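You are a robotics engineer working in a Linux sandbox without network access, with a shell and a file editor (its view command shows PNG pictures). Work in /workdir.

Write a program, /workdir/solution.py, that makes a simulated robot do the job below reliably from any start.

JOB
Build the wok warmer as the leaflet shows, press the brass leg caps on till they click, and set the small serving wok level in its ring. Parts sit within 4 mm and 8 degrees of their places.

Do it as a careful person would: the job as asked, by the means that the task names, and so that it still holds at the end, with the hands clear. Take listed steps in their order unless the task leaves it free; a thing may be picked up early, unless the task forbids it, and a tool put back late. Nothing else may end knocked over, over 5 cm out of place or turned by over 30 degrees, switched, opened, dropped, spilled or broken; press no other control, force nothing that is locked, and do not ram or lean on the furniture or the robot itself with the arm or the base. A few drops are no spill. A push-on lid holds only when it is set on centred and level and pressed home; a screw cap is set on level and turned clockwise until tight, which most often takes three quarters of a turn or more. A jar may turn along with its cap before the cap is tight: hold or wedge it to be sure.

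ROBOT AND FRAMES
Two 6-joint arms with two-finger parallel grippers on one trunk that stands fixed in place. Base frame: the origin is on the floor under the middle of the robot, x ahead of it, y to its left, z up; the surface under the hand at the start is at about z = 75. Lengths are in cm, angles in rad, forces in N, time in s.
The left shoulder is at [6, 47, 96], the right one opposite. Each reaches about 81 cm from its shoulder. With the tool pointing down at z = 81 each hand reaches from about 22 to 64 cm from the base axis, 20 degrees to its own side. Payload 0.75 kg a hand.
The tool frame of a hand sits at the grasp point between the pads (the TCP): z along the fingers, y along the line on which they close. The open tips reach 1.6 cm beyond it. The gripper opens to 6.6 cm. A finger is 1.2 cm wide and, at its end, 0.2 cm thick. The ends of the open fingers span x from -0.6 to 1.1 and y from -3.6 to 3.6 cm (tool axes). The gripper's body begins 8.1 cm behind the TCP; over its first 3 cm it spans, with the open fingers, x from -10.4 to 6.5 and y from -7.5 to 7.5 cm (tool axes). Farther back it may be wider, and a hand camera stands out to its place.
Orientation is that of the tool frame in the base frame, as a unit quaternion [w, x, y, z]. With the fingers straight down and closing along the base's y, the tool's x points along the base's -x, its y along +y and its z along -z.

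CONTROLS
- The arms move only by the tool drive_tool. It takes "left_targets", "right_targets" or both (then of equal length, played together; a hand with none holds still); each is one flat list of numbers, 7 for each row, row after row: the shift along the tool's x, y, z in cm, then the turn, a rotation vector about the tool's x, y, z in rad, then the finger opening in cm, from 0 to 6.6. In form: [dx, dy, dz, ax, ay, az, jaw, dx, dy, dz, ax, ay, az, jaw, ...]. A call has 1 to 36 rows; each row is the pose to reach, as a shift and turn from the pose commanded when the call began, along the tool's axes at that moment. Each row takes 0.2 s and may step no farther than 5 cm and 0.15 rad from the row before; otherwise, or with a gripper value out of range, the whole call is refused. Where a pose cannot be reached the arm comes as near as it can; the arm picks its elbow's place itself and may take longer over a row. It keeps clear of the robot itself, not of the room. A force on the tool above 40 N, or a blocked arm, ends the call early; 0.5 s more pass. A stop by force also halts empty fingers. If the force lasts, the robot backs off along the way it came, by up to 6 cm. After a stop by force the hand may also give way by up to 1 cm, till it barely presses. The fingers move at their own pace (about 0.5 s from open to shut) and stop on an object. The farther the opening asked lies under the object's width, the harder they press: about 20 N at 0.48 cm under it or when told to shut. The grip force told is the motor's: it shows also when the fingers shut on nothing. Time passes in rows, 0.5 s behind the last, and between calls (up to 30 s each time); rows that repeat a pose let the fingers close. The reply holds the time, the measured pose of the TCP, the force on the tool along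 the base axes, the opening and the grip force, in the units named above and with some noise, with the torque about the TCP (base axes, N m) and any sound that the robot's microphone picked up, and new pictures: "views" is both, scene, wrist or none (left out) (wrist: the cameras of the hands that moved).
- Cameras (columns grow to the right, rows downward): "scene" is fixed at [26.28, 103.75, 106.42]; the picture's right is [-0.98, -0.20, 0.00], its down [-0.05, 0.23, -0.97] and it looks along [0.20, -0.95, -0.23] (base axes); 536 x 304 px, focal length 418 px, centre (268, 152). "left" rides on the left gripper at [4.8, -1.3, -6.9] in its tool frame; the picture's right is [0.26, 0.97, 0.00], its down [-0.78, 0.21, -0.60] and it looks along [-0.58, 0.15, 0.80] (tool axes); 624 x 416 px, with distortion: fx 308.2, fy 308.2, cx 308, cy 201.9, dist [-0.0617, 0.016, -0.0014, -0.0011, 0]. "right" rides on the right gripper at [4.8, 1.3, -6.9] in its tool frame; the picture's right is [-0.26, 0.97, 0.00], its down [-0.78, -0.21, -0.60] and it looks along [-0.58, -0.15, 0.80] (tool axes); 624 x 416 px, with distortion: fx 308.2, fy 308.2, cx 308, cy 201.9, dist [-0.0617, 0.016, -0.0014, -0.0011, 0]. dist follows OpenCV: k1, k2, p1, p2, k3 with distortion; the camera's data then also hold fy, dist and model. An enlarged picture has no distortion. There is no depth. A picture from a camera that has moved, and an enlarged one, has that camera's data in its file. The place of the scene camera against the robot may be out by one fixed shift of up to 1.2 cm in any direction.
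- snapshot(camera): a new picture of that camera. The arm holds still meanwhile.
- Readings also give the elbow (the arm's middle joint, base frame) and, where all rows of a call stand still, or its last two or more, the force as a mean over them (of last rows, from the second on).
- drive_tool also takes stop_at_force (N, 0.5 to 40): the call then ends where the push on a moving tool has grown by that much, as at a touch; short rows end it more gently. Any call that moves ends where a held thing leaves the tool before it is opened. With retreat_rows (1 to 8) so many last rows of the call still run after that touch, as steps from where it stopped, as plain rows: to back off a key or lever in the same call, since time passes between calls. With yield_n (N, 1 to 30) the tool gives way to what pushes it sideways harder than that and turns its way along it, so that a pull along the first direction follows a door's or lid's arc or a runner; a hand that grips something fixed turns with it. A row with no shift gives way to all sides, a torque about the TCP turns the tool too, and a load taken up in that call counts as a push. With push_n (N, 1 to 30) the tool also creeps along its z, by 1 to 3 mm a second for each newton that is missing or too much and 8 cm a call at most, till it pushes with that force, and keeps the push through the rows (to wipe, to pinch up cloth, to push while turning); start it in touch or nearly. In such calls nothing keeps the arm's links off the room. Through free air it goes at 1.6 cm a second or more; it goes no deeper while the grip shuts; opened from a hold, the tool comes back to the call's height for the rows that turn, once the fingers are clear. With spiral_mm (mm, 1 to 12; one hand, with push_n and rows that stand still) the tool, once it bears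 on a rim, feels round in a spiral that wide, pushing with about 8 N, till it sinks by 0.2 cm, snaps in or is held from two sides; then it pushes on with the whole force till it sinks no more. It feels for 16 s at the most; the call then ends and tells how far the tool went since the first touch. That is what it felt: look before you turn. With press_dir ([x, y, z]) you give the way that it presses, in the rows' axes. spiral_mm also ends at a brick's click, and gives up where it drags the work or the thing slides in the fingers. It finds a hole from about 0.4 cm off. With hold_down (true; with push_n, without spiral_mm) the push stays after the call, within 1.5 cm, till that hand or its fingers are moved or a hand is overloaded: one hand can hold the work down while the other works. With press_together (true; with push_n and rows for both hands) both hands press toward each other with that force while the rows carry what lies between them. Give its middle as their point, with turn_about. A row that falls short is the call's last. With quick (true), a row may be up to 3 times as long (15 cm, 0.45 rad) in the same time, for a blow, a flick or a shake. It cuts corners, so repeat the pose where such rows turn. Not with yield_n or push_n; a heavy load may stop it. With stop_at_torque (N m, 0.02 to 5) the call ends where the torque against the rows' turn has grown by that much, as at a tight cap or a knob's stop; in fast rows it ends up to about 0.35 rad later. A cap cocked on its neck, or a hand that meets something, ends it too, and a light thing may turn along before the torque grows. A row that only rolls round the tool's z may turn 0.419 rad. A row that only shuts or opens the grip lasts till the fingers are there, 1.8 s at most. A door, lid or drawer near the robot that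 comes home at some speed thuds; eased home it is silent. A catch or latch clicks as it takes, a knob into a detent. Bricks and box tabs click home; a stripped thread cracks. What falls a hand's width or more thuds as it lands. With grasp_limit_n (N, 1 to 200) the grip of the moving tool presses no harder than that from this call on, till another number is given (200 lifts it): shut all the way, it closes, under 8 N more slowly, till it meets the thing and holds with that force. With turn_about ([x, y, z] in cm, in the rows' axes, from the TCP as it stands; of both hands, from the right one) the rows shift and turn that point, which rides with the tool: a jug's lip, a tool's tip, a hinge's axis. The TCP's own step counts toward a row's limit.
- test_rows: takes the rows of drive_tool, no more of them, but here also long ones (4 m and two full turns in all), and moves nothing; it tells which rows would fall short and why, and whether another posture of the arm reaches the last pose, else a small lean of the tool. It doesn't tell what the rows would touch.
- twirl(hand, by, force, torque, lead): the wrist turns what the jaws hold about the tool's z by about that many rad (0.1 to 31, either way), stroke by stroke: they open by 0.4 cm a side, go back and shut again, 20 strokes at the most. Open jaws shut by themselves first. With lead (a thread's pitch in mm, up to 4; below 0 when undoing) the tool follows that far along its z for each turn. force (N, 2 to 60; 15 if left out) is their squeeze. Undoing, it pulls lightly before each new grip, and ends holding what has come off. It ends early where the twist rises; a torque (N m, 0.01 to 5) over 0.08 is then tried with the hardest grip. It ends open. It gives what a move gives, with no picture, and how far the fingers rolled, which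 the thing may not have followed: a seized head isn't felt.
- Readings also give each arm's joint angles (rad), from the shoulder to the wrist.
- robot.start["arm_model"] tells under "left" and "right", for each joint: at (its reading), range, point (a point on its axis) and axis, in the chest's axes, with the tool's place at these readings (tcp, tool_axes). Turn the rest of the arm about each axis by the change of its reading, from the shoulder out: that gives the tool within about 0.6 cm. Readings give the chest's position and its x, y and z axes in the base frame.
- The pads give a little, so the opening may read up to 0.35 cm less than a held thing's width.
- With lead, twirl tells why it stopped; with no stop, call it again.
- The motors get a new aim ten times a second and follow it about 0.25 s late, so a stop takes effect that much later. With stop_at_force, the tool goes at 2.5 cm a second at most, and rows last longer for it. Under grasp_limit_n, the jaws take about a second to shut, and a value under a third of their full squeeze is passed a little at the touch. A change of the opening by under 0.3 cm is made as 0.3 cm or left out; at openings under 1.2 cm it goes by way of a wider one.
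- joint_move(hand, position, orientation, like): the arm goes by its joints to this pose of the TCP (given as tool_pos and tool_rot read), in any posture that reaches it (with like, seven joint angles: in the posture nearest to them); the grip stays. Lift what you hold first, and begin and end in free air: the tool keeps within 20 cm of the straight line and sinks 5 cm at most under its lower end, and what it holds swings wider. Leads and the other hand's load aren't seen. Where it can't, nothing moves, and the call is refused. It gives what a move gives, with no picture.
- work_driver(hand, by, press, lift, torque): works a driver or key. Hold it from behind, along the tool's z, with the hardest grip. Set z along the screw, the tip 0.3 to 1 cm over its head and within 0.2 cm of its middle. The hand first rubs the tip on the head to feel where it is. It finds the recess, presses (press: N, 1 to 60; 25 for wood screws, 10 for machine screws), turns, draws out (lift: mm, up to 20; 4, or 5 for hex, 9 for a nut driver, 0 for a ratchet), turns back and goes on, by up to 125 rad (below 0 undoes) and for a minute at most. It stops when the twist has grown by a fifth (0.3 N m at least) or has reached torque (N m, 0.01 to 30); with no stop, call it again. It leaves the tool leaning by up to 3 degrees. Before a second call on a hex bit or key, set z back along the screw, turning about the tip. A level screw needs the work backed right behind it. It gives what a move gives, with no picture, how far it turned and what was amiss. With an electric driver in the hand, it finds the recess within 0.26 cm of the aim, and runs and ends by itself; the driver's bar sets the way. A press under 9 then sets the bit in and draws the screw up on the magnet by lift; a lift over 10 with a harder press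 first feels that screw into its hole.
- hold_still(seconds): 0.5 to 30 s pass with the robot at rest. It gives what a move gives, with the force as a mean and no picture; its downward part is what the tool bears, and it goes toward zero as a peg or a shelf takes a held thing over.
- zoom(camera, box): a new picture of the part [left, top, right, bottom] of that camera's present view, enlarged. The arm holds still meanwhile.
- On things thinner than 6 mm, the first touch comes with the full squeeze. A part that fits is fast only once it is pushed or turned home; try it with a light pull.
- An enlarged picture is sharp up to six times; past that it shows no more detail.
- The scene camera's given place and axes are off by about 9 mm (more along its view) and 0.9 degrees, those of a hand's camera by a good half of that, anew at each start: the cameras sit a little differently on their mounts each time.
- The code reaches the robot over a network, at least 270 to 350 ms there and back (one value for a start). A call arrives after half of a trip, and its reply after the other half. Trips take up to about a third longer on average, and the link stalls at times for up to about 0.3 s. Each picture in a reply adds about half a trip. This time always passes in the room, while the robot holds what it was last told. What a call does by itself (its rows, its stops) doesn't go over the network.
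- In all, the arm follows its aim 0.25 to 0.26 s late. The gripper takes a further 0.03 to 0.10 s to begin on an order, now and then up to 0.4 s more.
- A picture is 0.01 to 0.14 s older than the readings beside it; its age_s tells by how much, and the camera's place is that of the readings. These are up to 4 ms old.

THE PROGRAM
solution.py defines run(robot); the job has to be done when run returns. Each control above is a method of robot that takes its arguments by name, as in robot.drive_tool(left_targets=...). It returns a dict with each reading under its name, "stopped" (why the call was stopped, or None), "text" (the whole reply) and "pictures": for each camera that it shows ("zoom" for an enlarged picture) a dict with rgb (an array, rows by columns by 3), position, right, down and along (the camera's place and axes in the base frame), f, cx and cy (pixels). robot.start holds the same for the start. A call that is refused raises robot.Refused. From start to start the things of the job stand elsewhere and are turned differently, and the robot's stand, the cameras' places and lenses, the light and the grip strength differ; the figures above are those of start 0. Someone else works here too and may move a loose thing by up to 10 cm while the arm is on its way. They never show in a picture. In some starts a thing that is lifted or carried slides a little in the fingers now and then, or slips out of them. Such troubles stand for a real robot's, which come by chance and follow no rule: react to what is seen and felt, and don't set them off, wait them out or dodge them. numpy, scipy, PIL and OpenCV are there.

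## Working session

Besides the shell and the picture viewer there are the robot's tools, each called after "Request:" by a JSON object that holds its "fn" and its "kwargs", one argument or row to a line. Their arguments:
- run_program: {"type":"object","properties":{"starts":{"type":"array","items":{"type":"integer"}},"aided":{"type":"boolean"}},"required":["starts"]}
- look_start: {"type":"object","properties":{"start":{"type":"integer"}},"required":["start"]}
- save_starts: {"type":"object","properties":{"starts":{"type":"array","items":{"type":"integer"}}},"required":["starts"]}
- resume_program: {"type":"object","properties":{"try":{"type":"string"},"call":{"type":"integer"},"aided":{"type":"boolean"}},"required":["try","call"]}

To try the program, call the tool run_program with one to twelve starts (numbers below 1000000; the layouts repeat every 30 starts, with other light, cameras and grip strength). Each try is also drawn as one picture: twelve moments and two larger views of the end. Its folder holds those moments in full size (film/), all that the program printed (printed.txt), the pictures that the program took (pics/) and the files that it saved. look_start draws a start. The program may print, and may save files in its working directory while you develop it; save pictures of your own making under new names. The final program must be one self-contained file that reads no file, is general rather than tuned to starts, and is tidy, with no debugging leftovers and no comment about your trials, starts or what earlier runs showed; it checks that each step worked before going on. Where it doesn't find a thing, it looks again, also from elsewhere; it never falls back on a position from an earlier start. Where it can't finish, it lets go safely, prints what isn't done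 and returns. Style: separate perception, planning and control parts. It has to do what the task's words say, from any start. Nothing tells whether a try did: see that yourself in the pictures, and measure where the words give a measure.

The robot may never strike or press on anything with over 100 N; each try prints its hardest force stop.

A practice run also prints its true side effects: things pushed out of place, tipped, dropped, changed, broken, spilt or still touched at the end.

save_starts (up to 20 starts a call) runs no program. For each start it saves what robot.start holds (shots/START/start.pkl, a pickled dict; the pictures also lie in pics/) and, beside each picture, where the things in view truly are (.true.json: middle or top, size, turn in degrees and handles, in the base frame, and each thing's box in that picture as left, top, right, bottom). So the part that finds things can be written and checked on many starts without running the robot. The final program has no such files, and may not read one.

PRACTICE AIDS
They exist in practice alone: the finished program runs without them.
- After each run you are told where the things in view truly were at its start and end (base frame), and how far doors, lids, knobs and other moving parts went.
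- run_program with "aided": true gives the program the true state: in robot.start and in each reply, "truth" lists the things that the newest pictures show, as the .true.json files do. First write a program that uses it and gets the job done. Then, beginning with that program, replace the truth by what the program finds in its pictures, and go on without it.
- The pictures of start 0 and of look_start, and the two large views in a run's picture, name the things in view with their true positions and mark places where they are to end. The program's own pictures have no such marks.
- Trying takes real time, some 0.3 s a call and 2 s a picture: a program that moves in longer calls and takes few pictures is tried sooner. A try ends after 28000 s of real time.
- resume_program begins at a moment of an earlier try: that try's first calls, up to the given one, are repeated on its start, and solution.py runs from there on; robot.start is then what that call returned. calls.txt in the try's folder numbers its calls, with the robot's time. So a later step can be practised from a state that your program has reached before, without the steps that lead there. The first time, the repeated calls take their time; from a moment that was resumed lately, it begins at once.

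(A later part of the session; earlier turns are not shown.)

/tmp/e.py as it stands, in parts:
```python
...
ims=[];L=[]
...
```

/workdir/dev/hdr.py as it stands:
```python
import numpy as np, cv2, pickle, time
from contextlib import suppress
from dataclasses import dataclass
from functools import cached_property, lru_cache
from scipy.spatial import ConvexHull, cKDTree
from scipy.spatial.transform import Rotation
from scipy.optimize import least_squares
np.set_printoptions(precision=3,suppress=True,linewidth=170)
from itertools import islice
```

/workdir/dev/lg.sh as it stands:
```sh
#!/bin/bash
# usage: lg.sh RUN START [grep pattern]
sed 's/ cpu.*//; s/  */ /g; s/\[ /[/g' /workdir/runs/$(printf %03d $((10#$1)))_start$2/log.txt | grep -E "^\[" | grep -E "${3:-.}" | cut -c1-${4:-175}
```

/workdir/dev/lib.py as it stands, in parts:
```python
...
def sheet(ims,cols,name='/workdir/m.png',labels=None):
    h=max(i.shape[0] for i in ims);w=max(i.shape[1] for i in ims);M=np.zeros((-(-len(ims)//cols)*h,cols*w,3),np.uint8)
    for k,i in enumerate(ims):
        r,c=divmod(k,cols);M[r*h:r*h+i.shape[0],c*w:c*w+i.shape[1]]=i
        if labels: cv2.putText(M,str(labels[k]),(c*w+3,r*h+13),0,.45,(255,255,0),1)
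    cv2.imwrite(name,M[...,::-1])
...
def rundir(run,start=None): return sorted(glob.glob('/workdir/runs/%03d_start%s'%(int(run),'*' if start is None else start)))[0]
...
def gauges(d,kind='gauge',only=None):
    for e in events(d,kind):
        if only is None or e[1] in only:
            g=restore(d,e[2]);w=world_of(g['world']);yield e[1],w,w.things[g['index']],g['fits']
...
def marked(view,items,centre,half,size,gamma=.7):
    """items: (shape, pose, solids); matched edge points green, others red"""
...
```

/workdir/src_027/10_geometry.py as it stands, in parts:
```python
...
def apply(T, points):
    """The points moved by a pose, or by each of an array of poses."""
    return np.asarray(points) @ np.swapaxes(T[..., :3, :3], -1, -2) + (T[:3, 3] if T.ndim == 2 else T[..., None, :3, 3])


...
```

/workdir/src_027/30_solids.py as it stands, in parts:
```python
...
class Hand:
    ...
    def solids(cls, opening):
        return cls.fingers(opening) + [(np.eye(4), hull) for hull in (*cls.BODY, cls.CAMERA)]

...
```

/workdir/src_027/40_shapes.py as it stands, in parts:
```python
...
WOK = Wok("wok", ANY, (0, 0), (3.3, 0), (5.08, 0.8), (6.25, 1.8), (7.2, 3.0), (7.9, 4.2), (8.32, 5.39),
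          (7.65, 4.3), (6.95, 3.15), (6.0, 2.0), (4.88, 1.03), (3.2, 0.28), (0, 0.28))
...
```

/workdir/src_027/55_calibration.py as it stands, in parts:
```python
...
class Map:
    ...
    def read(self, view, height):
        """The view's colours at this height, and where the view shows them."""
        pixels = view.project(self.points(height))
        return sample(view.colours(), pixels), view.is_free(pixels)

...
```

Request:
{"fn": "run_program", "kwargs": {
  "starts": [82,83,84,86,89,62,63,64,65,66,67,68]
}}

```text
start 82: the program ran to its end; ended at 1987 s after 995 calls; force stops 0; side effects: none; picture: runs/027_start82/film.png
truly, at the start (base frame, cm): iron warmer base middle [54.3, 17.3, 76.1], turned -113.0 degrees; burner holder middle [42.5, -0.1, 77.2], turned 99.0 degrees; blue fuel cell middle [31.2, -1.5, 77.6], turned 146.0 degrees; brass flame collar middle [32.6, -22.0, 76.5], turned -21.0 degrees; green wind plate middle [51.8, -4.5, 78.7], turned 0.0 degrees; green wind plate middle [51.8, -11.5, 78.7], turned 0.0 degrees; green wind plate middle [51.8, -18.5, 78.7], turned 0.0 degrees; warmer leg middle [60.8, -2.5, 80.6], turned -90.0 degrees; warmer leg middle [60.8, -8.5, 80.6], turned -90.0 degrees; warmer leg middle [60.8, -14.5, 80.6], turned -90.0 degrees; warmer leg middle [60.8, -20.5, 80.6], turned -90.0 degrees; black wok ring middle [38.3, 44.0, 77.4], turned -90.0 degrees; small serving wok middle [58.8, 44.0, 79.0], turned -90.0 degrees; brass leg cap middle [48.9, -15.6, 76.6], turned 70.0 degrees; brass leg cap middle [44.3, -24.5, 76.6], turned -133.0 degrees; brass leg cap middle [40.5, -21.9, 76.6], turned -74.0 degrees
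truly, at the end (base frame, cm): iron warmer base middle [37.6, 13.4, 76.1], turned -148.0 degrees; green wind plate middle [32.6, 10.2, 78.8], turned 122.0 degrees; green wind plate middle [40.7, 8.5, 78.8], turned 32.0 degrees; warmer leg middle [39.3, 21.0, 80.7], turned 32.0 degrees; warmer leg middle [45.2, 11.7, 80.7], turned -39.0 degrees; warmer leg middle [30.0, 15.1, 80.7], turned -48.0 degrees; warmer leg middle [35.9, 5.8, 80.7], turned -57.0 degrees; black wok ring middle [37.6, 13.4, 84.1], turned -148.0 degrees; small serving wok middle [37.6, 13.3, 86.5], turned -147.0 degrees; brass leg cap middle [30.0, 15.1, 85.1], turned 178.0 degrees; brass leg cap middle [35.9, 5.8, 85.1], turned -86.0 degrees; brass leg cap middle [39.3, 21.0, 85.1], turned 98.0 degrees; folded work t-shirt middle [48.2, -42.9, 77.9], turned -89.0 degrees; folded work t-shirt middle [48.7, -42.3, 76.0], turned -91.0 degrees; serving wok board middle [48.3, 44.0, 76.0], turned -90.0 degrees; warmer parts board middle [46.9, -11.4, 76.0], turned -90.0 degrees
done 17 cpu 226 MB 220

start 83: the program ran to its end; ended at 1919 s after 964 calls; force stops 0; side effects: none; picture: runs/027_start83/film.png
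truly, at the start (base frame, cm): iron warmer base middle [59.9, 4.2, 76.1], turned 2.0 degrees; burner holder middle [43.4, -9.6, 77.2], turned -86.0 degrees; blue fuel cell middle [34.4, -18.9, 77.6], turned -110.0 degrees; brass flame collar middle [39.6, -29.5, 76.5], turned -117.0 degrees; green wind plate middle [51.8, -14.5, 78.7], turned 0.0 degrees; green wind plate middle [51.8, -21.5, 78.7], turned 0.0 degrees; green wind plate middle [51.8, -28.5, 78.7], turned 0.0 degrees; warmer leg middle [60.8, -12.5, 80.6], turned -90.0 degrees; warmer leg middle [60.8, -18.5, 80.6], turned -90.0 degrees; warmer leg middle [60.8, -24.5, 80.6], turned -90.0 degrees; warmer leg middle [60.8, -30.5, 80.6], turned -90.0 degrees; black wok ring middle [37.6, 31.9, 77.4], turned -83.0 degrees; small serving wok middle [58.0, 34.4, 79.0], turned -83.0 degrees; brass leg cap middle [54.2, -18.2, 76.6], turned 27.0 degrees; brass leg cap middle [29.4, -27.4, 76.6], turned 10.0 degrees; brass leg cap middle [32.7, -9.4, 76.6], turned -7.0 degrees
truly, at the end (base frame, cm): iron warmer base middle [44.0, 5.9, 76.1], turned 4.0 degrees; burner holder middle [44.0, 5.9, 77.3], turned -81.0 degrees; blue fuel cell middle [44.0, 5.9, 78.0], turned 165.0 degrees; brass flame collar middle [44.0, 6.0, 79.4], turned 7.0 degrees; green wind plate middle [49.8, 6.2, 78.8], turned 94.0 degrees; green wind plate middle [43.7, 11.6, 78.8], turned -176.0 degrees; green wind plate middle [38.3, 5.5, 78.8], turned 94.0 degrees; warmer leg middle [49.9, 0.8, 80.7], turned -70.0 degrees; warmer leg middle [38.2, 11.0, 80.7], turned -55.0 degrees; warmer leg middle [38.9, 0.0, 80.7], turned -40.0 degrees; black wok ring middle [44.1, 5.9, 84.1], turned -176.0 degrees; small serving wok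 middle [44.1, 5.9, 86.5], turned -176.0 degrees; brass leg cap middle [38.1, 11.0, 85.1], turned 16.0 degrees; brass leg cap middle [38.9, 0.0, 85.1], turned -61.0 degrees; brass leg cap middle [49.9, 0.8, 85.1], turned 112.0 degrees; serving wok board middle [47.5, 33.1, 76.0], turned -83.0 degrees
done 17 cpu 237 MB 464

start 84: the program ran to its end; ended at 2093 s after 1032 calls; force stops 0; side effects: none; picture: runs/027_start84/film.png
truly, at the start (base frame, cm): iron warmer base middle [54.8, 11.6, 76.1], turned -11.0 degrees; burner holder middle [30.8, -8.9, 77.2], turned -34.0 degrees; blue fuel cell middle [42.7, -16.3, 77.6], turned -87.0 degrees; brass flame collar middle [44.7, -24.7, 76.5], turned -158.0 degrees; green wind plate middle [52.8, -8.8, 78.7], turned 3.0 degrees; green wind plate middle [53.2, -15.7, 78.7], turned 3.0 degrees; green wind plate middle [53.6, -22.7, 78.7], turned 3.0 degrees; warmer leg middle [61.7, -6.3, 80.6], turned -87.0 degrees; warmer leg middle [62.0, -12.2, 80.6], turned -87.0 degrees; warmer leg middle [62.4, -18.2, 80.6], turned -87.0 degrees; warmer leg middle [62.7, -24.2, 80.6], turned -87.0 degrees; black wok ring middle [37.5, 39.1, 77.4], turned -90.0 degrees; small serving wok middle [58.0, 39.2, 79.0], turned -90.0 degrees; brass leg cap middle [48.8, -18.5, 76.6], turned -132.0 degrees; brass leg cap middle [55.6, -28.6, 76.6], turned 48.0 degrees; brass leg cap middle [28.5, -27.8, 75.7], turned 174.0 degrees
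truly, at the end (base frame, cm): iron warmer base middle [38.3, 8.8, 76.1], turned -50.0 degrees; burner holder middle [38.2, 8.8, 77.3], turned -23.0 degrees; blue fuel cell middle [38.3, 8.7, 78.0], turned -62.0 degrees; brass flame collar middle [38.3, 8.8, 79.4], turned -70.0 degrees; green wind plate middle [42.0, 4.4, 78.8], turned 40.0 degrees; green wind plate middle [42.8, 12.4, 78.8], turned 130.0 degrees; warmer leg middle [37.6, 1.0, 80.7], turned -78.0 degrees; warmer leg middle [46.0, 8.1, 80.7], turned -48.0 degrees; warmer leg middle [30.5, 9.5, 80.7], turned -34.0 degrees; black wok ring middle [38.3, 8.7, 84.1], turned -140.0 degrees; small serving wok middle [38.4, 8.9, 86.6], turned -51.0 degrees; brass leg cap middle [30.5, 9.5, 85.2], turned -92.0 degrees; brass leg cap middle [37.6, 1.0, 85.1], turned -115.0 degrees; brass leg cap middle [46.0, 8.1, 85.1], turned 121.0 degrees; serving wok board middle [47.5, 39.1, 76.0], turned -90.0 degrees; folded work t-shirt middle [48.2, -47.9, 77.9], turned -89.0 degrees
done 17 cpu 235 MB 222

start 86: the program ran to its end; ended at 2101 s after 987 calls; force stops 1, the hardest at 40 N; side effects: none; picture: runs/027_start86/film.png
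truly, at the start (base frame, cm): iron warmer base middle [55.3, 6.8, 76.1], turned -84.0 degrees; burner holder middle [49.2, -9.6, 77.2], turned 169.0 degrees; blue fuel cell middle [43.0, -20.1, 77.6], turned 99.0 degrees; brass flame collar middle [29.4, -16.9, 76.5], turned 157.0 degrees; green wind plate middle [51.8, -14.5, 78.7], turned 0.0 degrees; green wind plate middle [51.8, -21.5, 78.7], turned 0.0 degrees; green wind plate middle [51.8, -28.5, 78.7], turned 0.0 degrees; warmer leg middle [60.8, -12.5, 80.6], turned -90.0 degrees; warmer leg middle [60.8, -18.5, 80.6], turned -90.0 degrees; warmer leg middle [60.8, -24.5, 80.6], turned -90.0 degrees; warmer leg middle [60.8, -30.5, 80.6], turned -90.0 degrees; black wok ring middle [37.1, 32.7, 77.4], turned -87.0 degrees; small serving wok middle [57.6, 33.9, 79.0], turned -87.0 degrees; brass leg cap middle [50.5, -37.3, 75.8], turned -125.0 degrees; brass leg cap middle [54.5, -18.2, 76.6], turned 82.0 degrees; brass leg cap middle [66.0, -16.9, 75.8], turned -105.0 degrees
truly, at the end (base frame, cm): iron warmer base middle [40.6, 3.6, 76.1], turned -85.0 degrees; burner holder middle [40.6, 3.6, 77.3], turned 128.0 degrees; brass flame collar middle [40.5, 3.5, 79.4], turned 117.0 degrees; green wind plate middle [46.4, 4.2, 78.8], turned 95.0 degrees; green wind plate middle [41.2, -2.2, 78.8], turned 5.0 degrees; warmer leg middle [35.7, -2.4, 80.7], turned -84.0 degrees; warmer leg middle [46.6, -1.3, 80.7], turned -51.0 degrees; warmer leg middle [34.6, 8.6, 80.7], turned -51.0 degrees; black wok ring middle [40.6, 3.6, 84.1], turned -175.0 degrees; small serving wok middle [40.7, 3.5, 86.6], turned -84.0 degrees; brass leg cap middle [46.6, -1.3, 85.2], turned -49.0 degrees; brass leg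 cap middle [35.7, -2.3, 85.1], turned 70.0 degrees; serving wok board middle [47.1, 33.3, 76.0], turned -87.0 degrees; folded work t-shirt middle [48.0, -53.4, 77.9], turned -89.0 degrees; warmer parts board middle [46.8, -21.5, 76.0], turned -90.0 degrees; folded work t-shirt middle [48.7, -52.5, 76.0], turned -91.0 degrees
done 17 cpu 442 MB 467

start 89: the program ran to its end; ended at 1703 s after 864 calls; force stops 0; side effects: none; picture: runs/027_start89/film.png
truly, at the start (base frame, cm): iron warmer base middle [56.2, 1.5, 76.1], turned -170.0 degrees; burner holder middle [33.1, -14.4, 77.2], turned -157.0 degrees; blue fuel cell middle [41.3, -26.5, 77.6], turned -90.0 degrees; brass flame collar middle [42.9, -15.4, 76.5], turned 68.0 degrees; green wind plate middle [51.8, -19.5, 78.7], turned 0.0 degrees; green wind plate middle [51.8, -26.5, 78.7], turned 0.0 degrees; green wind plate middle [51.8, -33.5, 78.7], turned 0.0 degrees; warmer leg middle [60.8, -17.5, 80.6], turned -90.0 degrees; warmer leg middle [60.8, -23.5, 80.6], turned -90.0 degrees; warmer leg middle [60.8, -29.5, 80.6], turned -90.0 degrees; warmer leg middle [60.8, -35.5, 80.6], turned -90.0 degrees; black wok ring middle [39.2, 29.0, 77.4], turned -90.0 degrees; small serving wok middle [59.7, 28.9, 79.0], turned -90.0 degrees; brass leg cap middle [32.7, -31.6, 76.6], turned 145.0 degrees; brass leg cap middle [56.8, -30.2, 76.6], turned -136.0 degrees; brass leg cap middle [47.6, -23.4, 76.6], turned -176.0 degrees
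truly, at the end (base frame, cm): iron warmer base middle [39.0, -1.2, 76.1], turned -174.0 degrees; burner holder middle [39.0, -1.3, 77.3], turned -150.0 degrees; blue fuel cell middle [38.9, -1.3, 78.0], turned -69.0 degrees; brass flame collar middle [38.9, -1.3, 79.4], turned 89.0 degrees; green wind plate middle [33.2, -1.7, 78.8], turned 96.0 degrees; green wind plate middle [44.8, -0.6, 78.8], turned 96.0 degrees; green wind plate middle [39.5, -6.9, 78.8], turned 6.0 degrees; warmer leg middle [34.1, -7.2, 80.7], turned -67.0 degrees; warmer leg middle [45.0, -6.1, 80.7], turned -52.0 degrees; warmer leg middle [43.8, 4.9, 80.7], turned -38.0 degrees; warmer leg middle [32.9, 3.7, 80.7], turned -23.0 degrees; black wok ring middle [39.0, -1.1, 84.1], turned -174.0 degrees; small serving wok middle [39.0, -1.1, 86.5], turned -175.0 degrees; brass leg cap middle [34.1, -7.2, 85.1], turned 151.0 degrees; brass leg cap middle [32.9, 3.7, 85.1], turned -171.0 degrees; brass leg cap middle [45.0, -6.1, 85.1], turned 109.0 degrees
done 17 cpu 217 MB 206

start 62: the program ran to its end; ended at 2036 s after 981 calls; force stops 0; side effects: none; picture: runs/027_start62/film.png
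truly, at the start (base frame, cm): iron warmer base middle [46.7, 11.8, 76.1], turned -175.0 degrees; burner holder middle [31.2, -13.6, 77.2], turned 174.0 degrees; blue fuel cell middle [38.6, -11.7, 77.6], turned -166.0 degrees; brass flame collar middle [29.1, -26.1, 76.5], turned -89.0 degrees; green wind plate middle [51.8, -9.5, 78.7], turned 0.0 degrees; green wind plate middle [51.8, -16.5, 78.7], turned 0.0 degrees; green wind plate middle [51.8, -23.5, 78.7], turned 0.0 degrees; warmer leg middle [60.8, -7.5, 80.6], turned -90.0 degrees; warmer leg middle [60.8, -13.5, 80.6], turned -90.0 degrees; warmer leg middle [60.8, -19.5, 80.6], turned -90.0 degrees; warmer leg middle [60.8, -25.5, 80.6], turned -90.0 degrees; black wok ring middle [39.5, 37.9, 77.4], turned -92.0 degrees; small serving wok middle [60.0, 37.3, 79.0], turned -92.0 degrees; brass leg cap middle [40.3, -18.3, 76.6], turned -55.0 degrees; brass leg cap middle [54.3, -19.5, 76.6], turned -81.0 degrees; brass leg cap middle [29.6, -5.4, 76.6], turned -91.0 degrees
truly, at the end (base frame, cm): iron warmer base middle [36.4, 9.6, 76.1], turned -177.0 degrees; burner holder middle [36.3, 9.6, 77.3], turned -126.0 degrees; green wind plate middle [42.2, 10.0, 78.8], turned 93.0 degrees; green wind plate middle [30.6, 9.4, 78.8], turned 93.0 degrees; green wind plate middle [36.7, 3.8, 78.8], turned 3.0 degrees; warmer leg middle [41.6, 15.4, 80.7], turned -41.0 degrees; warmer leg middle [30.7, 14.8, 80.7], turned -26.0 degrees; warmer leg middle [31.3, 3.9, 80.7], turned -41.0 degrees; warmer leg middle [42.2, 4.4, 80.7], turned -56.0 degrees; black wok ring middle [36.4, 9.6, 84.1], turned -87.0 degrees; small serving wok middle [36.4, 9.6, 86.5], turned -177.0 degrees; brass leg cap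 middle [42.2, 4.4, 85.1], turned 22.0 degrees; brass leg cap middle [30.7, 14.8, 85.1], turned -79.0 degrees; brass leg cap middle [41.6, 15.4, 85.1], turned -60.0 degrees; brass leg cap middle [31.3, 3.9, 85.1], turned 161.0 degrees; folded work t-shirt middle [48.2, -47.9, 77.9], turned -89.0 degrees
done 17 cpu 314 MB 463

start 63: the program ran to its end; ended at 2010 s after 977 calls; force stops 0; side effects: none; picture: runs/027_start63/film.png
truly, at the start (base frame, cm): iron warmer base middle [47.0, 6.2, 76.1], turned -92.0 degrees; burner holder middle [38.1, -8.9, 77.2], turned -173.0 degrees; blue fuel cell middle [43.7, -20.9, 77.6], turned -89.0 degrees; brass flame collar middle [43.1, -31.3, 76.5], turned -31.0 degrees; green wind plate middle [54.1, -13.7, 78.7], turned 1.0 degrees; green wind plate middle [54.2, -20.7, 78.7], turned 1.0 degrees; green wind plate middle [54.4, -27.7, 78.7], turned 1.0 degrees; warmer leg middle [63.0, -11.5, 80.6], turned -89.0 degrees; warmer leg middle [63.2, -17.5, 80.6], turned -89.0 degrees; warmer leg middle [63.3, -23.5, 80.6], turned -89.0 degrees; warmer leg middle [63.4, -29.5, 80.6], turned -89.0 degrees; black wok ring middle [36.8, 33.5, 77.4], turned -87.0 degrees; small serving wok middle [57.3, 34.4, 79.0], turned -87.0 degrees; brass leg cap middle [28.6, -24.2, 75.7], turned 1.0 degrees; brass leg cap middle [34.4, -23.5, 76.6], turned 87.0 degrees; brass leg cap middle [29.3, -16.0, 75.7], turned -122.0 degrees
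truly, at the end (base frame, cm): iron warmer base middle [38.1, 6.1, 76.1], turned -80.0 degrees; burner holder middle [38.2, 6.1, 77.3], turned 152.0 degrees; brass flame collar middle [38.1, 6.1, 79.4], turned 10.0 degrees; green wind plate middle [37.1, 11.8, 78.8], turned 11.0 degrees; green wind plate middle [43.9, 7.2, 78.8], turned 100.0 degrees; green wind plate middle [39.2, 0.3, 78.8], turned 10.0 degrees; warmer leg middle [42.6, 12.5, 80.7], turned -48.0 degrees; warmer leg middle [33.7, -0.4, 80.7], turned -35.0 degrees; warmer leg middle [44.6, 1.6, 80.7], turned -49.0 degrees; warmer leg middle [31.8, 10.5, 80.7], turned -49.0 degrees; black wok ring middle [38.2, 6.0, 84.1], turned -170.0 degrees; small serving wok middle [38.2, 6.0, 86.5], turned -80.0 degrees; brass leg cap middle [42.6, 12.5, 85.1], turned -109.0 degrees; brass leg cap middle [44.6, 1.6, 85.1], turned -22.0 degrees; brass leg cap middle [33.7, -0.4, 85.1], turned 63.0 degrees; brass leg cap middle [31.8, 10.5, 85.1], turned 28.0 degrees
done 17 cpu 325 MB 455

start 64: the program ran to its end; ended at 2059 s after 1038 calls; force stops 0; side effects: none; picture: runs/027_start64/film.png
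truly, at the start (base frame, cm): iron warmer base middle [46.9, 7.3, 76.1], turned -98.0 degrees; burner holder middle [43.0, -13.0, 77.2], turned -88.0 degrees; blue fuel cell middle [43.8, -20.6, 77.6], turned 1.0 degrees; brass flame collar middle [40.5, -29.4, 76.5], turned 89.0 degrees; green wind plate middle [55.8, -13.6, 78.7], turned 0.0 degrees; green wind plate middle [55.8, -20.6, 78.7], turned 0.0 degrees; green wind plate middle [55.8, -27.6, 78.7], turned 0.0 degrees; warmer leg middle [64.8, -11.7, 80.6], turned -90.0 degrees; warmer leg middle [64.8, -17.7, 80.6], turned -90.0 degrees; warmer leg middle [64.8, -23.7, 80.6], turned -90.0 degrees; warmer leg middle [64.8, -29.7, 80.6], turned -90.0 degrees; black wok ring middle [37.6, 33.8, 77.4], turned -88.0 degrees; small serving wok middle [58.1, 34.5, 79.0], turned -88.0 degrees; brass leg cap middle [37.2, -7.8, 76.6], turned -173.0 degrees; brass leg cap middle [50.0, -14.7, 76.6], turned 65.0 degrees; brass leg cap middle [56.8, -33.0, 76.6], turned 38.0 degrees
truly, at the end (base frame, cm): iron warmer base middle [39.4, 4.8, 76.1], turned -89.0 degrees; burner holder middle [39.4, 4.7, 77.3], turned -86.0 degrees; brass flame collar middle [39.3, 4.6, 79.4], turned 164.0 degrees; green wind plate middle [45.2, 5.0, 78.8], turned 91.0 degrees; green wind plate middle [39.6, -1.0, 78.8], turned 1.0 degrees; warmer leg middle [34.0, -0.8, 80.7], turned -90.0 degrees; warmer leg middle [45.0, -0.5, 80.7], turned -55.0 degrees; warmer leg middle [33.8, 10.2, 80.7], turned -57.0 degrees; black wok ring middle [39.4, 4.9, 84.1], turned -179.0 degrees; small serving wok middle [39.3, 4.8, 86.5], turned -88.0 degrees; brass leg cap middle [45.0, -0.5, 85.1], turned 178.0 degrees; brass leg cap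 middle [34.0, -0.8, 85.1], turned 141.0 degrees; serving wok board middle [47.6, 34.1, 76.0], turned -88.0 degrees; folded work t-shirt middle [48.2, -52.9, 77.9], turned -89.0 degrees; folded work t-shirt middle [48.7, -52.3, 76.0], turned -91.0 degrees; warmer parts board middle [50.8, -20.6, 76.0], turned -90.0 degrees
done 17 cpu 245 MB 210

start 65: the program ran to its end; ended at 2042 s after 979 calls; force stops 0; side effects: none; picture: runs/027_start65/film.png
truly, at the start (base frame, cm): iron warmer base middle [54.2, -1.6, 76.1], turned -84.0 degrees; burner holder middle [35.0, -20.9, 77.2], turned 84.0 degrees; blue fuel cell middle [44.9, -29.7, 77.6], turned -101.0 degrees; brass flame collar middle [46.9, -37.7, 76.5], turned -100.0 degrees; green wind plate middle [55.9, -23.7, 78.7], turned -1.0 degrees; green wind plate middle [55.8, -30.7, 78.7], turned -1.0 degrees; green wind plate middle [55.7, -37.7, 78.7], turned -1.0 degrees; warmer leg middle [64.9, -21.8, 80.6], turned -91.0 degrees; warmer leg middle [64.8, -27.8, 80.6], turned -91.0 degrees; warmer leg middle [64.8, -33.8, 80.6], turned -91.0 degrees; warmer leg middle [64.7, -39.8, 80.6], turned -91.0 degrees; black wok ring middle [38.3, 24.0, 77.4], turned -90.0 degrees; small serving wok middle [58.8, 24.0, 79.0], turned -90.0 degrees; brass leg cap middle [53.5, -33.2, 76.6], turned 118.0 degrees; brass leg cap middle [34.1, -31.4, 76.6], turned 28.0 degrees; brass leg cap middle [60.9, -40.8, 76.6], turned 86.0 degrees
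truly, at the end (base frame, cm): iron warmer base middle [41.4, -5.6, 76.1], turned -93.0 degrees; burner holder middle [41.4, -5.6, 77.3], turned 96.0 degrees; blue fuel cell middle [41.6, -5.6, 78.0], turned -74.0 degrees; brass flame collar middle [41.6, -5.7, 79.4], turned -57.0 degrees; green wind plate middle [47.3, -5.8, 78.8], turned 87.0 degrees; green wind plate middle [41.2, -11.4, 78.8], turned -2.0 degrees; warmer leg middle [35.7, -10.9, 80.7], turned -108.0 degrees; warmer leg middle [46.7, -11.4, 80.7], turned -61.0 degrees; black wok ring middle [41.5, -5.7, 84.1], turned -93.0 degrees; small serving wok middle [41.6, -5.7, 86.6], turned -94.0 degrees; brass leg cap middle [46.7, -11.4, 85.1], turned 86.0 degrees; brass leg cap middle [36.2, 0.1, 85.1], turned 54.0 degrees; brass leg cap middle [35.6, -10.9, 85.2], turned 84.0 degrees; serving wok board middle [48.3, 24.0, 76.0], turned -90.0 degrees; warmer parts board middle [50.7, -30.7, 76.0], turned -91.0 degrees; folded work t-shirt middle [48.2, -62.9, 77.9], turned -89.0 degrees
done 17 cpu 349 MB 462

start 66: the program ran to its end; ended at 2194 s after 1027 calls; force stops 0; side effects: none; picture: runs/027_start66/film.png
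truly, at the start (base frame, cm): iron warmer base middle [41.4, 6.9, 76.1], turned -20.0 degrees; burner holder middle [41.3, -12.5, 77.2], turned -90.0 degrees; blue fuel cell middle [41.9, -30.5, 77.6], turned 14.0 degrees; brass flame collar middle [29.1, -28.9, 76.5], turned 141.0 degrees; green wind plate middle [51.8, -14.5, 78.7], turned 0.0 degrees; green wind plate middle [51.8, -21.5, 78.7], turned 0.0 degrees; green wind plate middle [51.8, -28.5, 78.7], turned 0.0 degrees; warmer leg middle [60.8, -12.5, 80.6], turned -90.0 degrees; warmer leg middle [60.8, -18.5, 80.6], turned -90.0 degrees; warmer leg middle [60.8, -24.5, 80.6], turned -90.0 degrees; warmer leg middle [60.8, -30.5, 80.6], turned -90.0 degrees; black wok ring middle [36.7, 34.1, 77.4], turned -91.0 degrees; small serving wok middle [57.2, 33.8, 79.0], turned -91.0 degrees; brass leg cap middle [30.6, -10.2, 76.6], turned 77.0 degrees; brass leg cap middle [57.8, -11.4, 76.6], turned 175.0 degrees; brass leg cap middle [35.7, -9.0, 76.6], turned 3.0 degrees
truly, at the end (base frame, cm): iron warmer base middle [36.3, 4.0, 76.1], turned -21.0 degrees; burner holder middle [36.3, 4.1, 77.3], turned -81.0 degrees; blue fuel cell middle [36.3, 4.1, 78.0], turned 38.0 degrees; brass flame collar middle [36.3, 4.2, 79.4], turned 39.0 degrees; green wind plate middle [41.6, 1.9, 78.8], turned 69.0 degrees; green wind plate middle [38.4, 9.4, 78.8], turned 159.0 degrees; green wind plate middle [30.8, 6.1, 78.8], turned 70.0 degrees; warmer leg middle [43.4, 7.2, 80.7], turned -51.0 degrees; warmer leg middle [29.2, 0.8, 80.7], turned -50.0 degrees; warmer leg middle [39.5, -3.1, 80.7], turned -49.0 degrees; warmer leg middle [33.0, 11.1, 80.7], turned -34.0 degrees; black wok ring middle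 [36.3, 4.1, 84.1], turned -111.0 degrees; small serving wok middle [36.3, 4.0, 86.5], turned 159.0 degrees; brass leg cap middle [43.4, 7.2, 85.1], turned 86.0 degrees; brass leg cap middle [33.0, 11.1, 85.1], turned -132.0 degrees; brass leg cap middle [39.5, -3.1, 85.1], turned -32.0 degrees
done 17 cpu 456 MB 457

start 67: the program ran to its end; ended at 1822 s after 882 calls; force stops 0; side effects: none; picture: runs/027_start67/film.png
truly, at the start (base frame, cm): iron warmer base middle [48.2, 6.6, 76.1], turned 1.0 degrees; burner holder middle [42.4, -13.3, 77.2], turned 16.0 degrees; blue fuel cell middle [29.9, -18.7, 77.6], turned -156.0 degrees; brass flame collar middle [38.7, -31.8, 76.5], turned -57.0 degrees; green wind plate middle [51.8, -14.5, 78.7], turned 0.0 degrees; green wind plate middle [51.8, -21.5, 78.7], turned 0.0 degrees; green wind plate middle [51.8, -28.5, 78.7], turned 0.0 degrees; warmer leg middle [60.8, -12.5, 80.6], turned -90.0 degrees; warmer leg middle [60.8, -18.5, 80.6], turned -90.0 degrees; warmer leg middle [60.8, -24.5, 80.6], turned -90.0 degrees; warmer leg middle [60.8, -30.5, 80.6], turned -90.0 degrees; black wok ring middle [37.6, 32.2, 77.4], turned -92.0 degrees; small serving wok middle [58.1, 31.3, 79.0], turned -92.0 degrees; brass leg cap middle [36.1, -18.0, 76.6], turned -146.0 degrees; brass leg cap middle [54.7, -10.0, 76.6], turned 65.0 degrees; brass leg cap middle [43.2, -24.9, 76.6], turned -28.0 degrees
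truly, at the end (base frame, cm): iron warmer base middle [37.3, 3.3, 76.1], turned -2.0 degrees; burner holder middle [37.2, 3.2, 77.3], turned 31.0 degrees; blue fuel cell middle [37.2, 3.2, 78.0], turned -160.0 degrees; brass flame collar middle [37.2, 3.3, 79.4], turned 31.0 degrees; green wind plate middle [43.1, 3.1, 78.8], turned 88.0 degrees; green wind plate middle [31.4, 3.4, 78.8], turned 88.0 degrees; warmer leg middle [31.6, -2.0, 80.7], turned -46.0 degrees; warmer leg middle [42.9, 8.6, 80.7], turned -61.0 degrees; warmer leg middle [42.6, -2.4, 80.7], turned -62.0 degrees; black wok ring middle [37.3, 3.3, 84.1], turned 178.0 degrees; small serving wok middle [37.3, 3.3, 86.5], turned 177.0 degrees; brass leg cap middle [31.6, -2.0, 85.1], turned -138.0 degrees; brass leg cap middle [42.9, 8.6, 85.1], turned -93.0 degrees; brass leg cap middle [42.6, -2.4, 85.1], turned -147.0 degrees; serving wok board middle [47.6, 31.8, 76.0], turned -92.0 degrees; folded work t-shirt middle [48.2, -52.9, 77.9], turned -89.0 degrees
done 17 cpu 239 MB 208

start 68: the program ran to its end; ended at 1915 s after 939 calls; force stops 1, the hardest at 40 N; side effects: none; picture: runs/027_start68/film.png
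truly, at the start (base frame, cm): iron warmer base middle [57.9, 2.3, 76.1], turned -104.0 degrees; burner holder middle [41.3, -17.5, 77.2], turned -90.0 degrees; blue fuel cell middle [39.9, -25.1, 77.6], turned 145.0 degrees; brass flame collar middle [30.4, -29.1, 76.5], turned -139.0 degrees; green wind plate middle [51.8, -19.5, 78.7], turned 0.0 degrees; green wind plate middle [51.8, -26.5, 78.7], turned 0.0 degrees; green wind plate middle [51.8, -33.5, 78.7], turned 0.0 degrees; warmer leg middle [60.8, -17.5, 80.6], turned -90.0 degrees; warmer leg middle [60.8, -23.5, 80.6], turned -90.0 degrees; warmer leg middle [60.8, -29.5, 80.6], turned -90.0 degrees; warmer leg middle [60.8, -35.5, 80.6], turned -90.0 degrees; black wok ring middle [36.8, 28.9, 77.4], turned -89.0 degrees; small serving wok middle [57.3, 29.4, 79.0], turned -89.0 degrees; brass leg cap middle [45.3, -33.8, 76.6], turned 33.0 degrees; brass leg cap middle [48.7, -36.7, 76.6], turned 58.0 degrees; brass leg cap middle [53.6, -15.4, 76.6], turned 129.0 degrees
truly, at the end (base frame, cm): iron warmer base middle [39.0, -1.4, 76.1], turned -101.0 degrees; burner holder middle [39.0, -1.4, 77.3], turned -72.0 degrees; brass flame collar middle [39.1, -1.3, 79.4], turned -135.0 degrees; green wind plate middle [44.7, -2.5, 78.8], turned 79.0 degrees; green wind plate middle [37.9, -7.1, 78.8], turned -11.0 degrees; warmer leg middle [32.6, -5.7, 80.7], turned -54.0 degrees; warmer leg middle [43.3, -7.9, 80.7], turned -71.0 degrees; black wok ring middle [39.0, -1.4, 84.1], turned 169.0 degrees; small serving wok middle [39.1, -1.4, 86.6], turned -113.0 degrees; brass leg cap middle [32.6, -5.7, 85.1], turned 84.0 degrees; brass leg cap middle [43.3, -7.9, 85.2], turned 110.0 degrees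; serving wok board middle [46.8, 29.1, 76.0], turned -89.0 degrees; warmer parts board middle [46.8, -26.5, 76.0], turned -90.0 degrees; folded work t-shirt middle [48.2, -57.9, 77.9], turned -89.0 degrees; folded work t-shirt middle [48.7, -57.3, 76.0], turned -91.0 degrees
done 17 cpu 212 MB 204
```

```bash
cd /workdir/dev; for s in 82 83 84 86 89 62 63 64 65 66 67 68; do echo == $s; ./lg.sh 27 $s "TROUBLE|FIND|NUDGE|rejected|REFUSED|STOPPED|BASE MOVED|AGAIN|seat False|perches" 150; done; ./lg.sh 27 68 . 220 | tail -14
```

```text
== 82
[98 262s] STOPPED stopped in row 4 (left hand): the held thing left the tool; the commanded pose is now the measured one hest position: [-0.0, 0.0, 96
[118 296s] STOPPED stopped in row 4 (left hand): the held thing left the tool; the commanded pose is now the measured one hest position: [-0.0, 0.0, 9
[167 392s] TROUBLE the right arm did not arrive (held back) | calibrate:2092 go:2020 travel:2014 move:1217
[377 814s] TROUBLE the wind plate is not where it was | mount:2787 take:2511 meet:2491 inspect:2269
[377 814s] FIND wind plate [51.64 -18.11 78.7 ] 3
[584 1194s] STOPPED stopped in row 1 (right hand): the held thing left the tool; the commanded pose is now the measured one est position: [-0.0, 0.0, 
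[584 1194s] TROUBLE the right arm did not arrive (stopped in row 1 (right hand): the held thing left the tool; the commanded pose is now the measured 
[586 1198s] FIND leg [60.7 -14.93 85.84] 4
[731 1472s] gauge 0.39 0.91 moved [0.06 0.62 0.1 0.86 0.27 -1.43] off place [-0.23 0.23 4.28 -0.15 -0.38 -0. ] | 0.65/148[-0.04 0.04 0.13 0.23] 0.68/6
[826 1656s] TROUBLE the leg cap is not where it was | mount:2787 take:2511 meet:2491 inspect:2269
[826 1656s] FIND leg cap [48.52 -16.48 76.6 ] 4
[853 1723s] gauge 0.90 moved [-0.01 -0.04 0.06 0.54 0.11 0.01] off place [0.2 0.39 3.24 -0.11 -0.44 0. ] | 0.67/250[-0.39 -0.56 0.12 0.09] 0.53/582[-0
== 83
[163 394s] TROUBLE the base is not where it was | deliver:2631 insert:2613 measure:2541 anchor:2373
[168 408s] AGAIN to xyz [44.49 6.28 76. ] tilt 0.0 yaw 4.4
[320 706s] TROUBLE a finger has met something | mount:2787 take:2512 clasp:2451 approach:2447
[739 1478s] TROUBLE the base is not where it was | persist:2708 press:2795 press:2655
== 84
[93 260s] TROUBLE a finger has met something | bring_base_near:2744 draw:2474 clasp:2451 approach:2447
[189 463s] STOPPED stopped in row 4 (left hand): the held thing left the tool; the commanded pose is now the measured one est position: [-0.01, 0.01, 
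[189 463s] TROUBLE the left arm did not arrive (stopped in row 4 (left hand): the held thing left the tool; the commanded pose is now the measured one
[191 467s] FIND burner holder [30.75 -8.73 78.7 ] 1
[724 1461s] TROUBLE the leg cap is not where it was | mount:2787 take:2511 meet:2491 inspect:2269
[724 1461s] FIND leg cap [28.67 -27.53 75.7 ] 4
[976 1978s] STOPPED stopped in row 6 (left hand): the held thing left the tool; the commanded pose is now the measured one est position: [-0.01, 0.01,
[976 1978s] TROUBLE the left arm did not arrive (stopped in row 6 (left hand): the held thing left the tool; the commanded pose is now the measured on
[978 1982s] FIND wok [57.49 31.51 85.98] 1
== 86
[436 894s] TROUBLE the right arm can't reach so far | deliver:2631 insert:2614 line_up:2578 slide:1252
[437 896s] AGAIN to xyz [60.47 -12.13 75.95] tilt 0.1 yaw 0.2
[438 898s] STOPPED stopped in row 4 (right hand): the force on the tool passed its limit at 40 N (the readings are from after the stop); the commanded
[438 898s] TROUBLE the right arm did not arrive (stopped in row 4 (right hand): the force on the tool passed its limit at 40 N (the readings are from 
[439 900s] AGAIN to xyz [60.47 -12.13 75.95] tilt 0.1 yaw 0.2
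[541 1078s] TROUBLE the leg has slipped | persist:2708 mount:2788 deliver:2627 feel:2523
[543 1082s] FIND leg [49.21 -6.11 84.5 ] 4
[558 1124s] study rejected
[884 1878s] TROUBLE the leg cap is not where it was | mount:2787 take:2511 meet:2491 inspect:2269
[884 1878s] FIND leg cap [37.58 -16.17 76.66] 4
== 89
== 62
[120 309s] STOPPED stopped in row 4 (right hand): the held thing left the tool; the commanded pose is now the measured one est position: [0.02, 0.0, 9
[939 1960s] TROUBLE the wok has not stayed in its place | persist:2708 mount:2790 check:2646
== 63
[937 1935s] TROUBLE the wok has not stayed in its place | persist:2708 mount:2790 check:2646
== 64
[654 1314s] seat False hand off [0.14 0.11 0.9 0.41 -0.63 0. ] force [-2.9 -3.6 -3. ]
[700 1409s] TROUBLE the leg cap is not where it was | mount:2787 take:2511 meet:2491 inspect:2269
[700 1409s] FIND leg cap [56.92 -33.32 76.61] 4
[805 1636s] seat False hand off [0.37 0.3 1.02 0.8 -0.93 0.01] force [-4.9 -6.2 0.1]
[848 1710s] TROUBLE the leg cap does not go in | persist:2708 mount:2788 deliver:2631 insert:2618
[849 1712s] AGAIN to xyz [45.14 -0.75 84.35] tilt 0.0 yaw -88.9
[927 1847s] seat False hand off [0.05 0.14 0.78 0.09 -0.36 -0. ] force [-3. -5.7 -0.3]
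[949 1888s] seat False hand off [0.02 0.09 0.71 0.21 -0.44 0. ] force [2.3 3.1 0.9]
== 65
[387 807s] TROUBLE the leg has slipped | persist:2708 mount:2788 deliver:2625 feel:2523
[389 811s] FIND leg [64.83 -39.57 83.23] 4
[641 1302s] TROUBLE the leg cap is not where it was | persist:2708 mount:2790 check:2644
[641 1302s] FIND leg cap [47.3 0.09 85.75] 4
[763 1574s] seat False hand off [0.08 -0.02 1.03 0.37 -0.04 0. ] force [4.4 5.3 0.7]
== 66
[253 568s] TROUBLE a finger has met something | mount:2787 take:2512 clasp:2451 approach:2447
[531 1062s] TROUBLE the leg does not go in | persist:2708 mount:2788 deliver:2631 insert:2618
[532 1063s] AGAIN to xyz [33.26 11.42 76. ] tilt 0.0 yaw -20.9
[848 1699s] seat False hand off [0.02 0.01 0.72 0.24 -0.6 0. ] force [1.2 1. 0.3]
[890 1795s] STOPPED None 's body; short by 0.5 cm and 0.0 rad) right joints allow a turn about the tool's z of: [0.0, -0.175] chest position: [0.01, -
[890 1795s] TROUBLE the right arm did not arrive (out of reach) | meet:2490 face:2437 enter:2427 move:1217
[891 1825s] STOPPED None body; short by 1.4 cm and 0.017 rad) right joints allow a turn about the tool's z of: [0.0, -0.175] chest position: [0.01, -0
[891 1825s] TROUBLE the right arm did not arrive (out of reach) | meet:2490 face:2437 enter:2427 move:1217
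[892 1853s] STOPPED None body; short by 1.1 cm and 0.017 rad) right joints allow a turn about the tool's z of: [0.0, -0.175] chest position: [0.01, -0
[892 1853s] TROUBLE the right arm did not arrive (out of reach) | meet:2490 face:2437 enter:2427 move:1217
[893 1878s] STOPPED None body; short by 1.1 cm and 0.017 rad) right joints allow a turn about the tool's z of: [0.0, -0.175] chest position: [0.01, -0
[893 1878s] TROUBLE the right arm did not arrive (out of reach) | meet:2490 face:2437 enter:2427 move:1217
[894 1904s] STOPPED None 's body; short by 1.0 cm and 0.0 rad) right joints allow a turn about the tool's z of: [0.0, -0.175] chest position: [0.01, -
[894 1904s] TROUBLE the right arm did not arrive (out of reach) | meet:2490 face:2437 enter:2427 move:1217
== 67
[596 1223s] TROUBLE the leg cap is not where it was | mount:2787 take:2511 meet:2491 inspect:2269
[596 1223s] FIND leg cap [54.66 -9.75 76.61] 4
== 68
[840 1717s] STOPPED stopped in row 4 (right hand): the force on the tool passed its limit at 40 N (the readings are from after the stop); the commande
[891 1813s] TEXT heard: snap
[891 1813s] push -4.0 tip [32.53 -5.8 85.74] force [1.8 3.9 13.9]
[893 1816s] STATE wok
[899 1832s] study 0.75 moved [-0.03 -0.01 0.07 -0.03 0.09 -0.22] xyz [57.29 29.49 75.92] tilt 0.4 yaw 91.2 | 
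[899 1832s] TAKE wok left xyz [57.29 29.49 75.92] tilt 0.4 yaw 91.2 pitch 26/26 cost 1.9 to xyz [38.98 -1.39 83.43] tilt 0.0 yaw -101.3
[902 1841s] inspect 0.77 moved [0.05 -0.05 -0.03 0.14 -0.28 0.31] xyz [57.34 29.44 75.89] tilt 0.1 yaw 91.5 | 
[908 1851s] clasp width 0.37 off [0.28 -0.07 0.13 0.26 -0.14 -0.57]
[914 1865s] gauge 0.38 0.41 0.55 moved [-0.58 0.06 -0.78 -2.75 4.75 13.61] off place [-0.9 0.17 2.96 -1.91 4.27 13.01] | 0.53/115[-0.06 0.04 0.04 -0.5 ] 0.59/453[0.05 0.1 0.15 0.05]
[923 1881s] gauge 0.57 0.58 0.57 moved [-0.05 0.07 -0.01 0.17 0.24 0.77] off place [-0.04 0.07 1.63 0.4 0.13 0.62] | 0.56/93[-0.01 0.04 0.13 -0.51] 0.52/380[0.12 0.07 0.17 0.18] 0.55/363[0.05 0.08 0.14 -0. ]
[929 1893s] lower hand off [0.16 -0.06 0.48 0.08 -0.48 -0.17]
[931 1894s] gauge 0.63 0.63 0.46 moved [0.03 -0.01 0.02 -0.11 -0.1 0.25] off place [0.17 -0.05 0.46 0.01 -0.56 0.08] | 0.54/87[-0.02 0.05 0.12 -0.57] 0.55/333[0.1 0.07 0.13 0.36]
[931 1894s] thread True
[932 1898s] seat True hand off [0.15 -0.07 0.1 -0.13 -0.38 0.08] force [0.3 -0.6 0.7]
[937 1904s] gauge 0.65 0.65 0.63 moved [0.01 0.09 -0.08 0.31 -1.14 1.46] off place [0.16 0.02 0.02 0.19 -1.52 1.54] | 0.62/100[-0.01 -0.04 0.04 -0.7 ] 0.54/296[0.08 0.04 0.09 0.4 ]
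```

```bash
cd /workdir/dev; cat > _t.py <<'E'
exec(open('/workdir/dev/lib.py').read())
d=rundir(27,68);ims=[];L=[]
for n,w,t,F in gauges(d,'gauge',only=(914,923,937)):
    f=F[0];T=t.pose
    for v in f['views'][:2]:
        ims.append(marked(v,[(WOK,T,w.solids(t))],apply(T,WOK.middle),13,560));L.append('%d'%n)
sheet(ims,3,labels=L)
E
python _t.py
```

```text
(no output)
```

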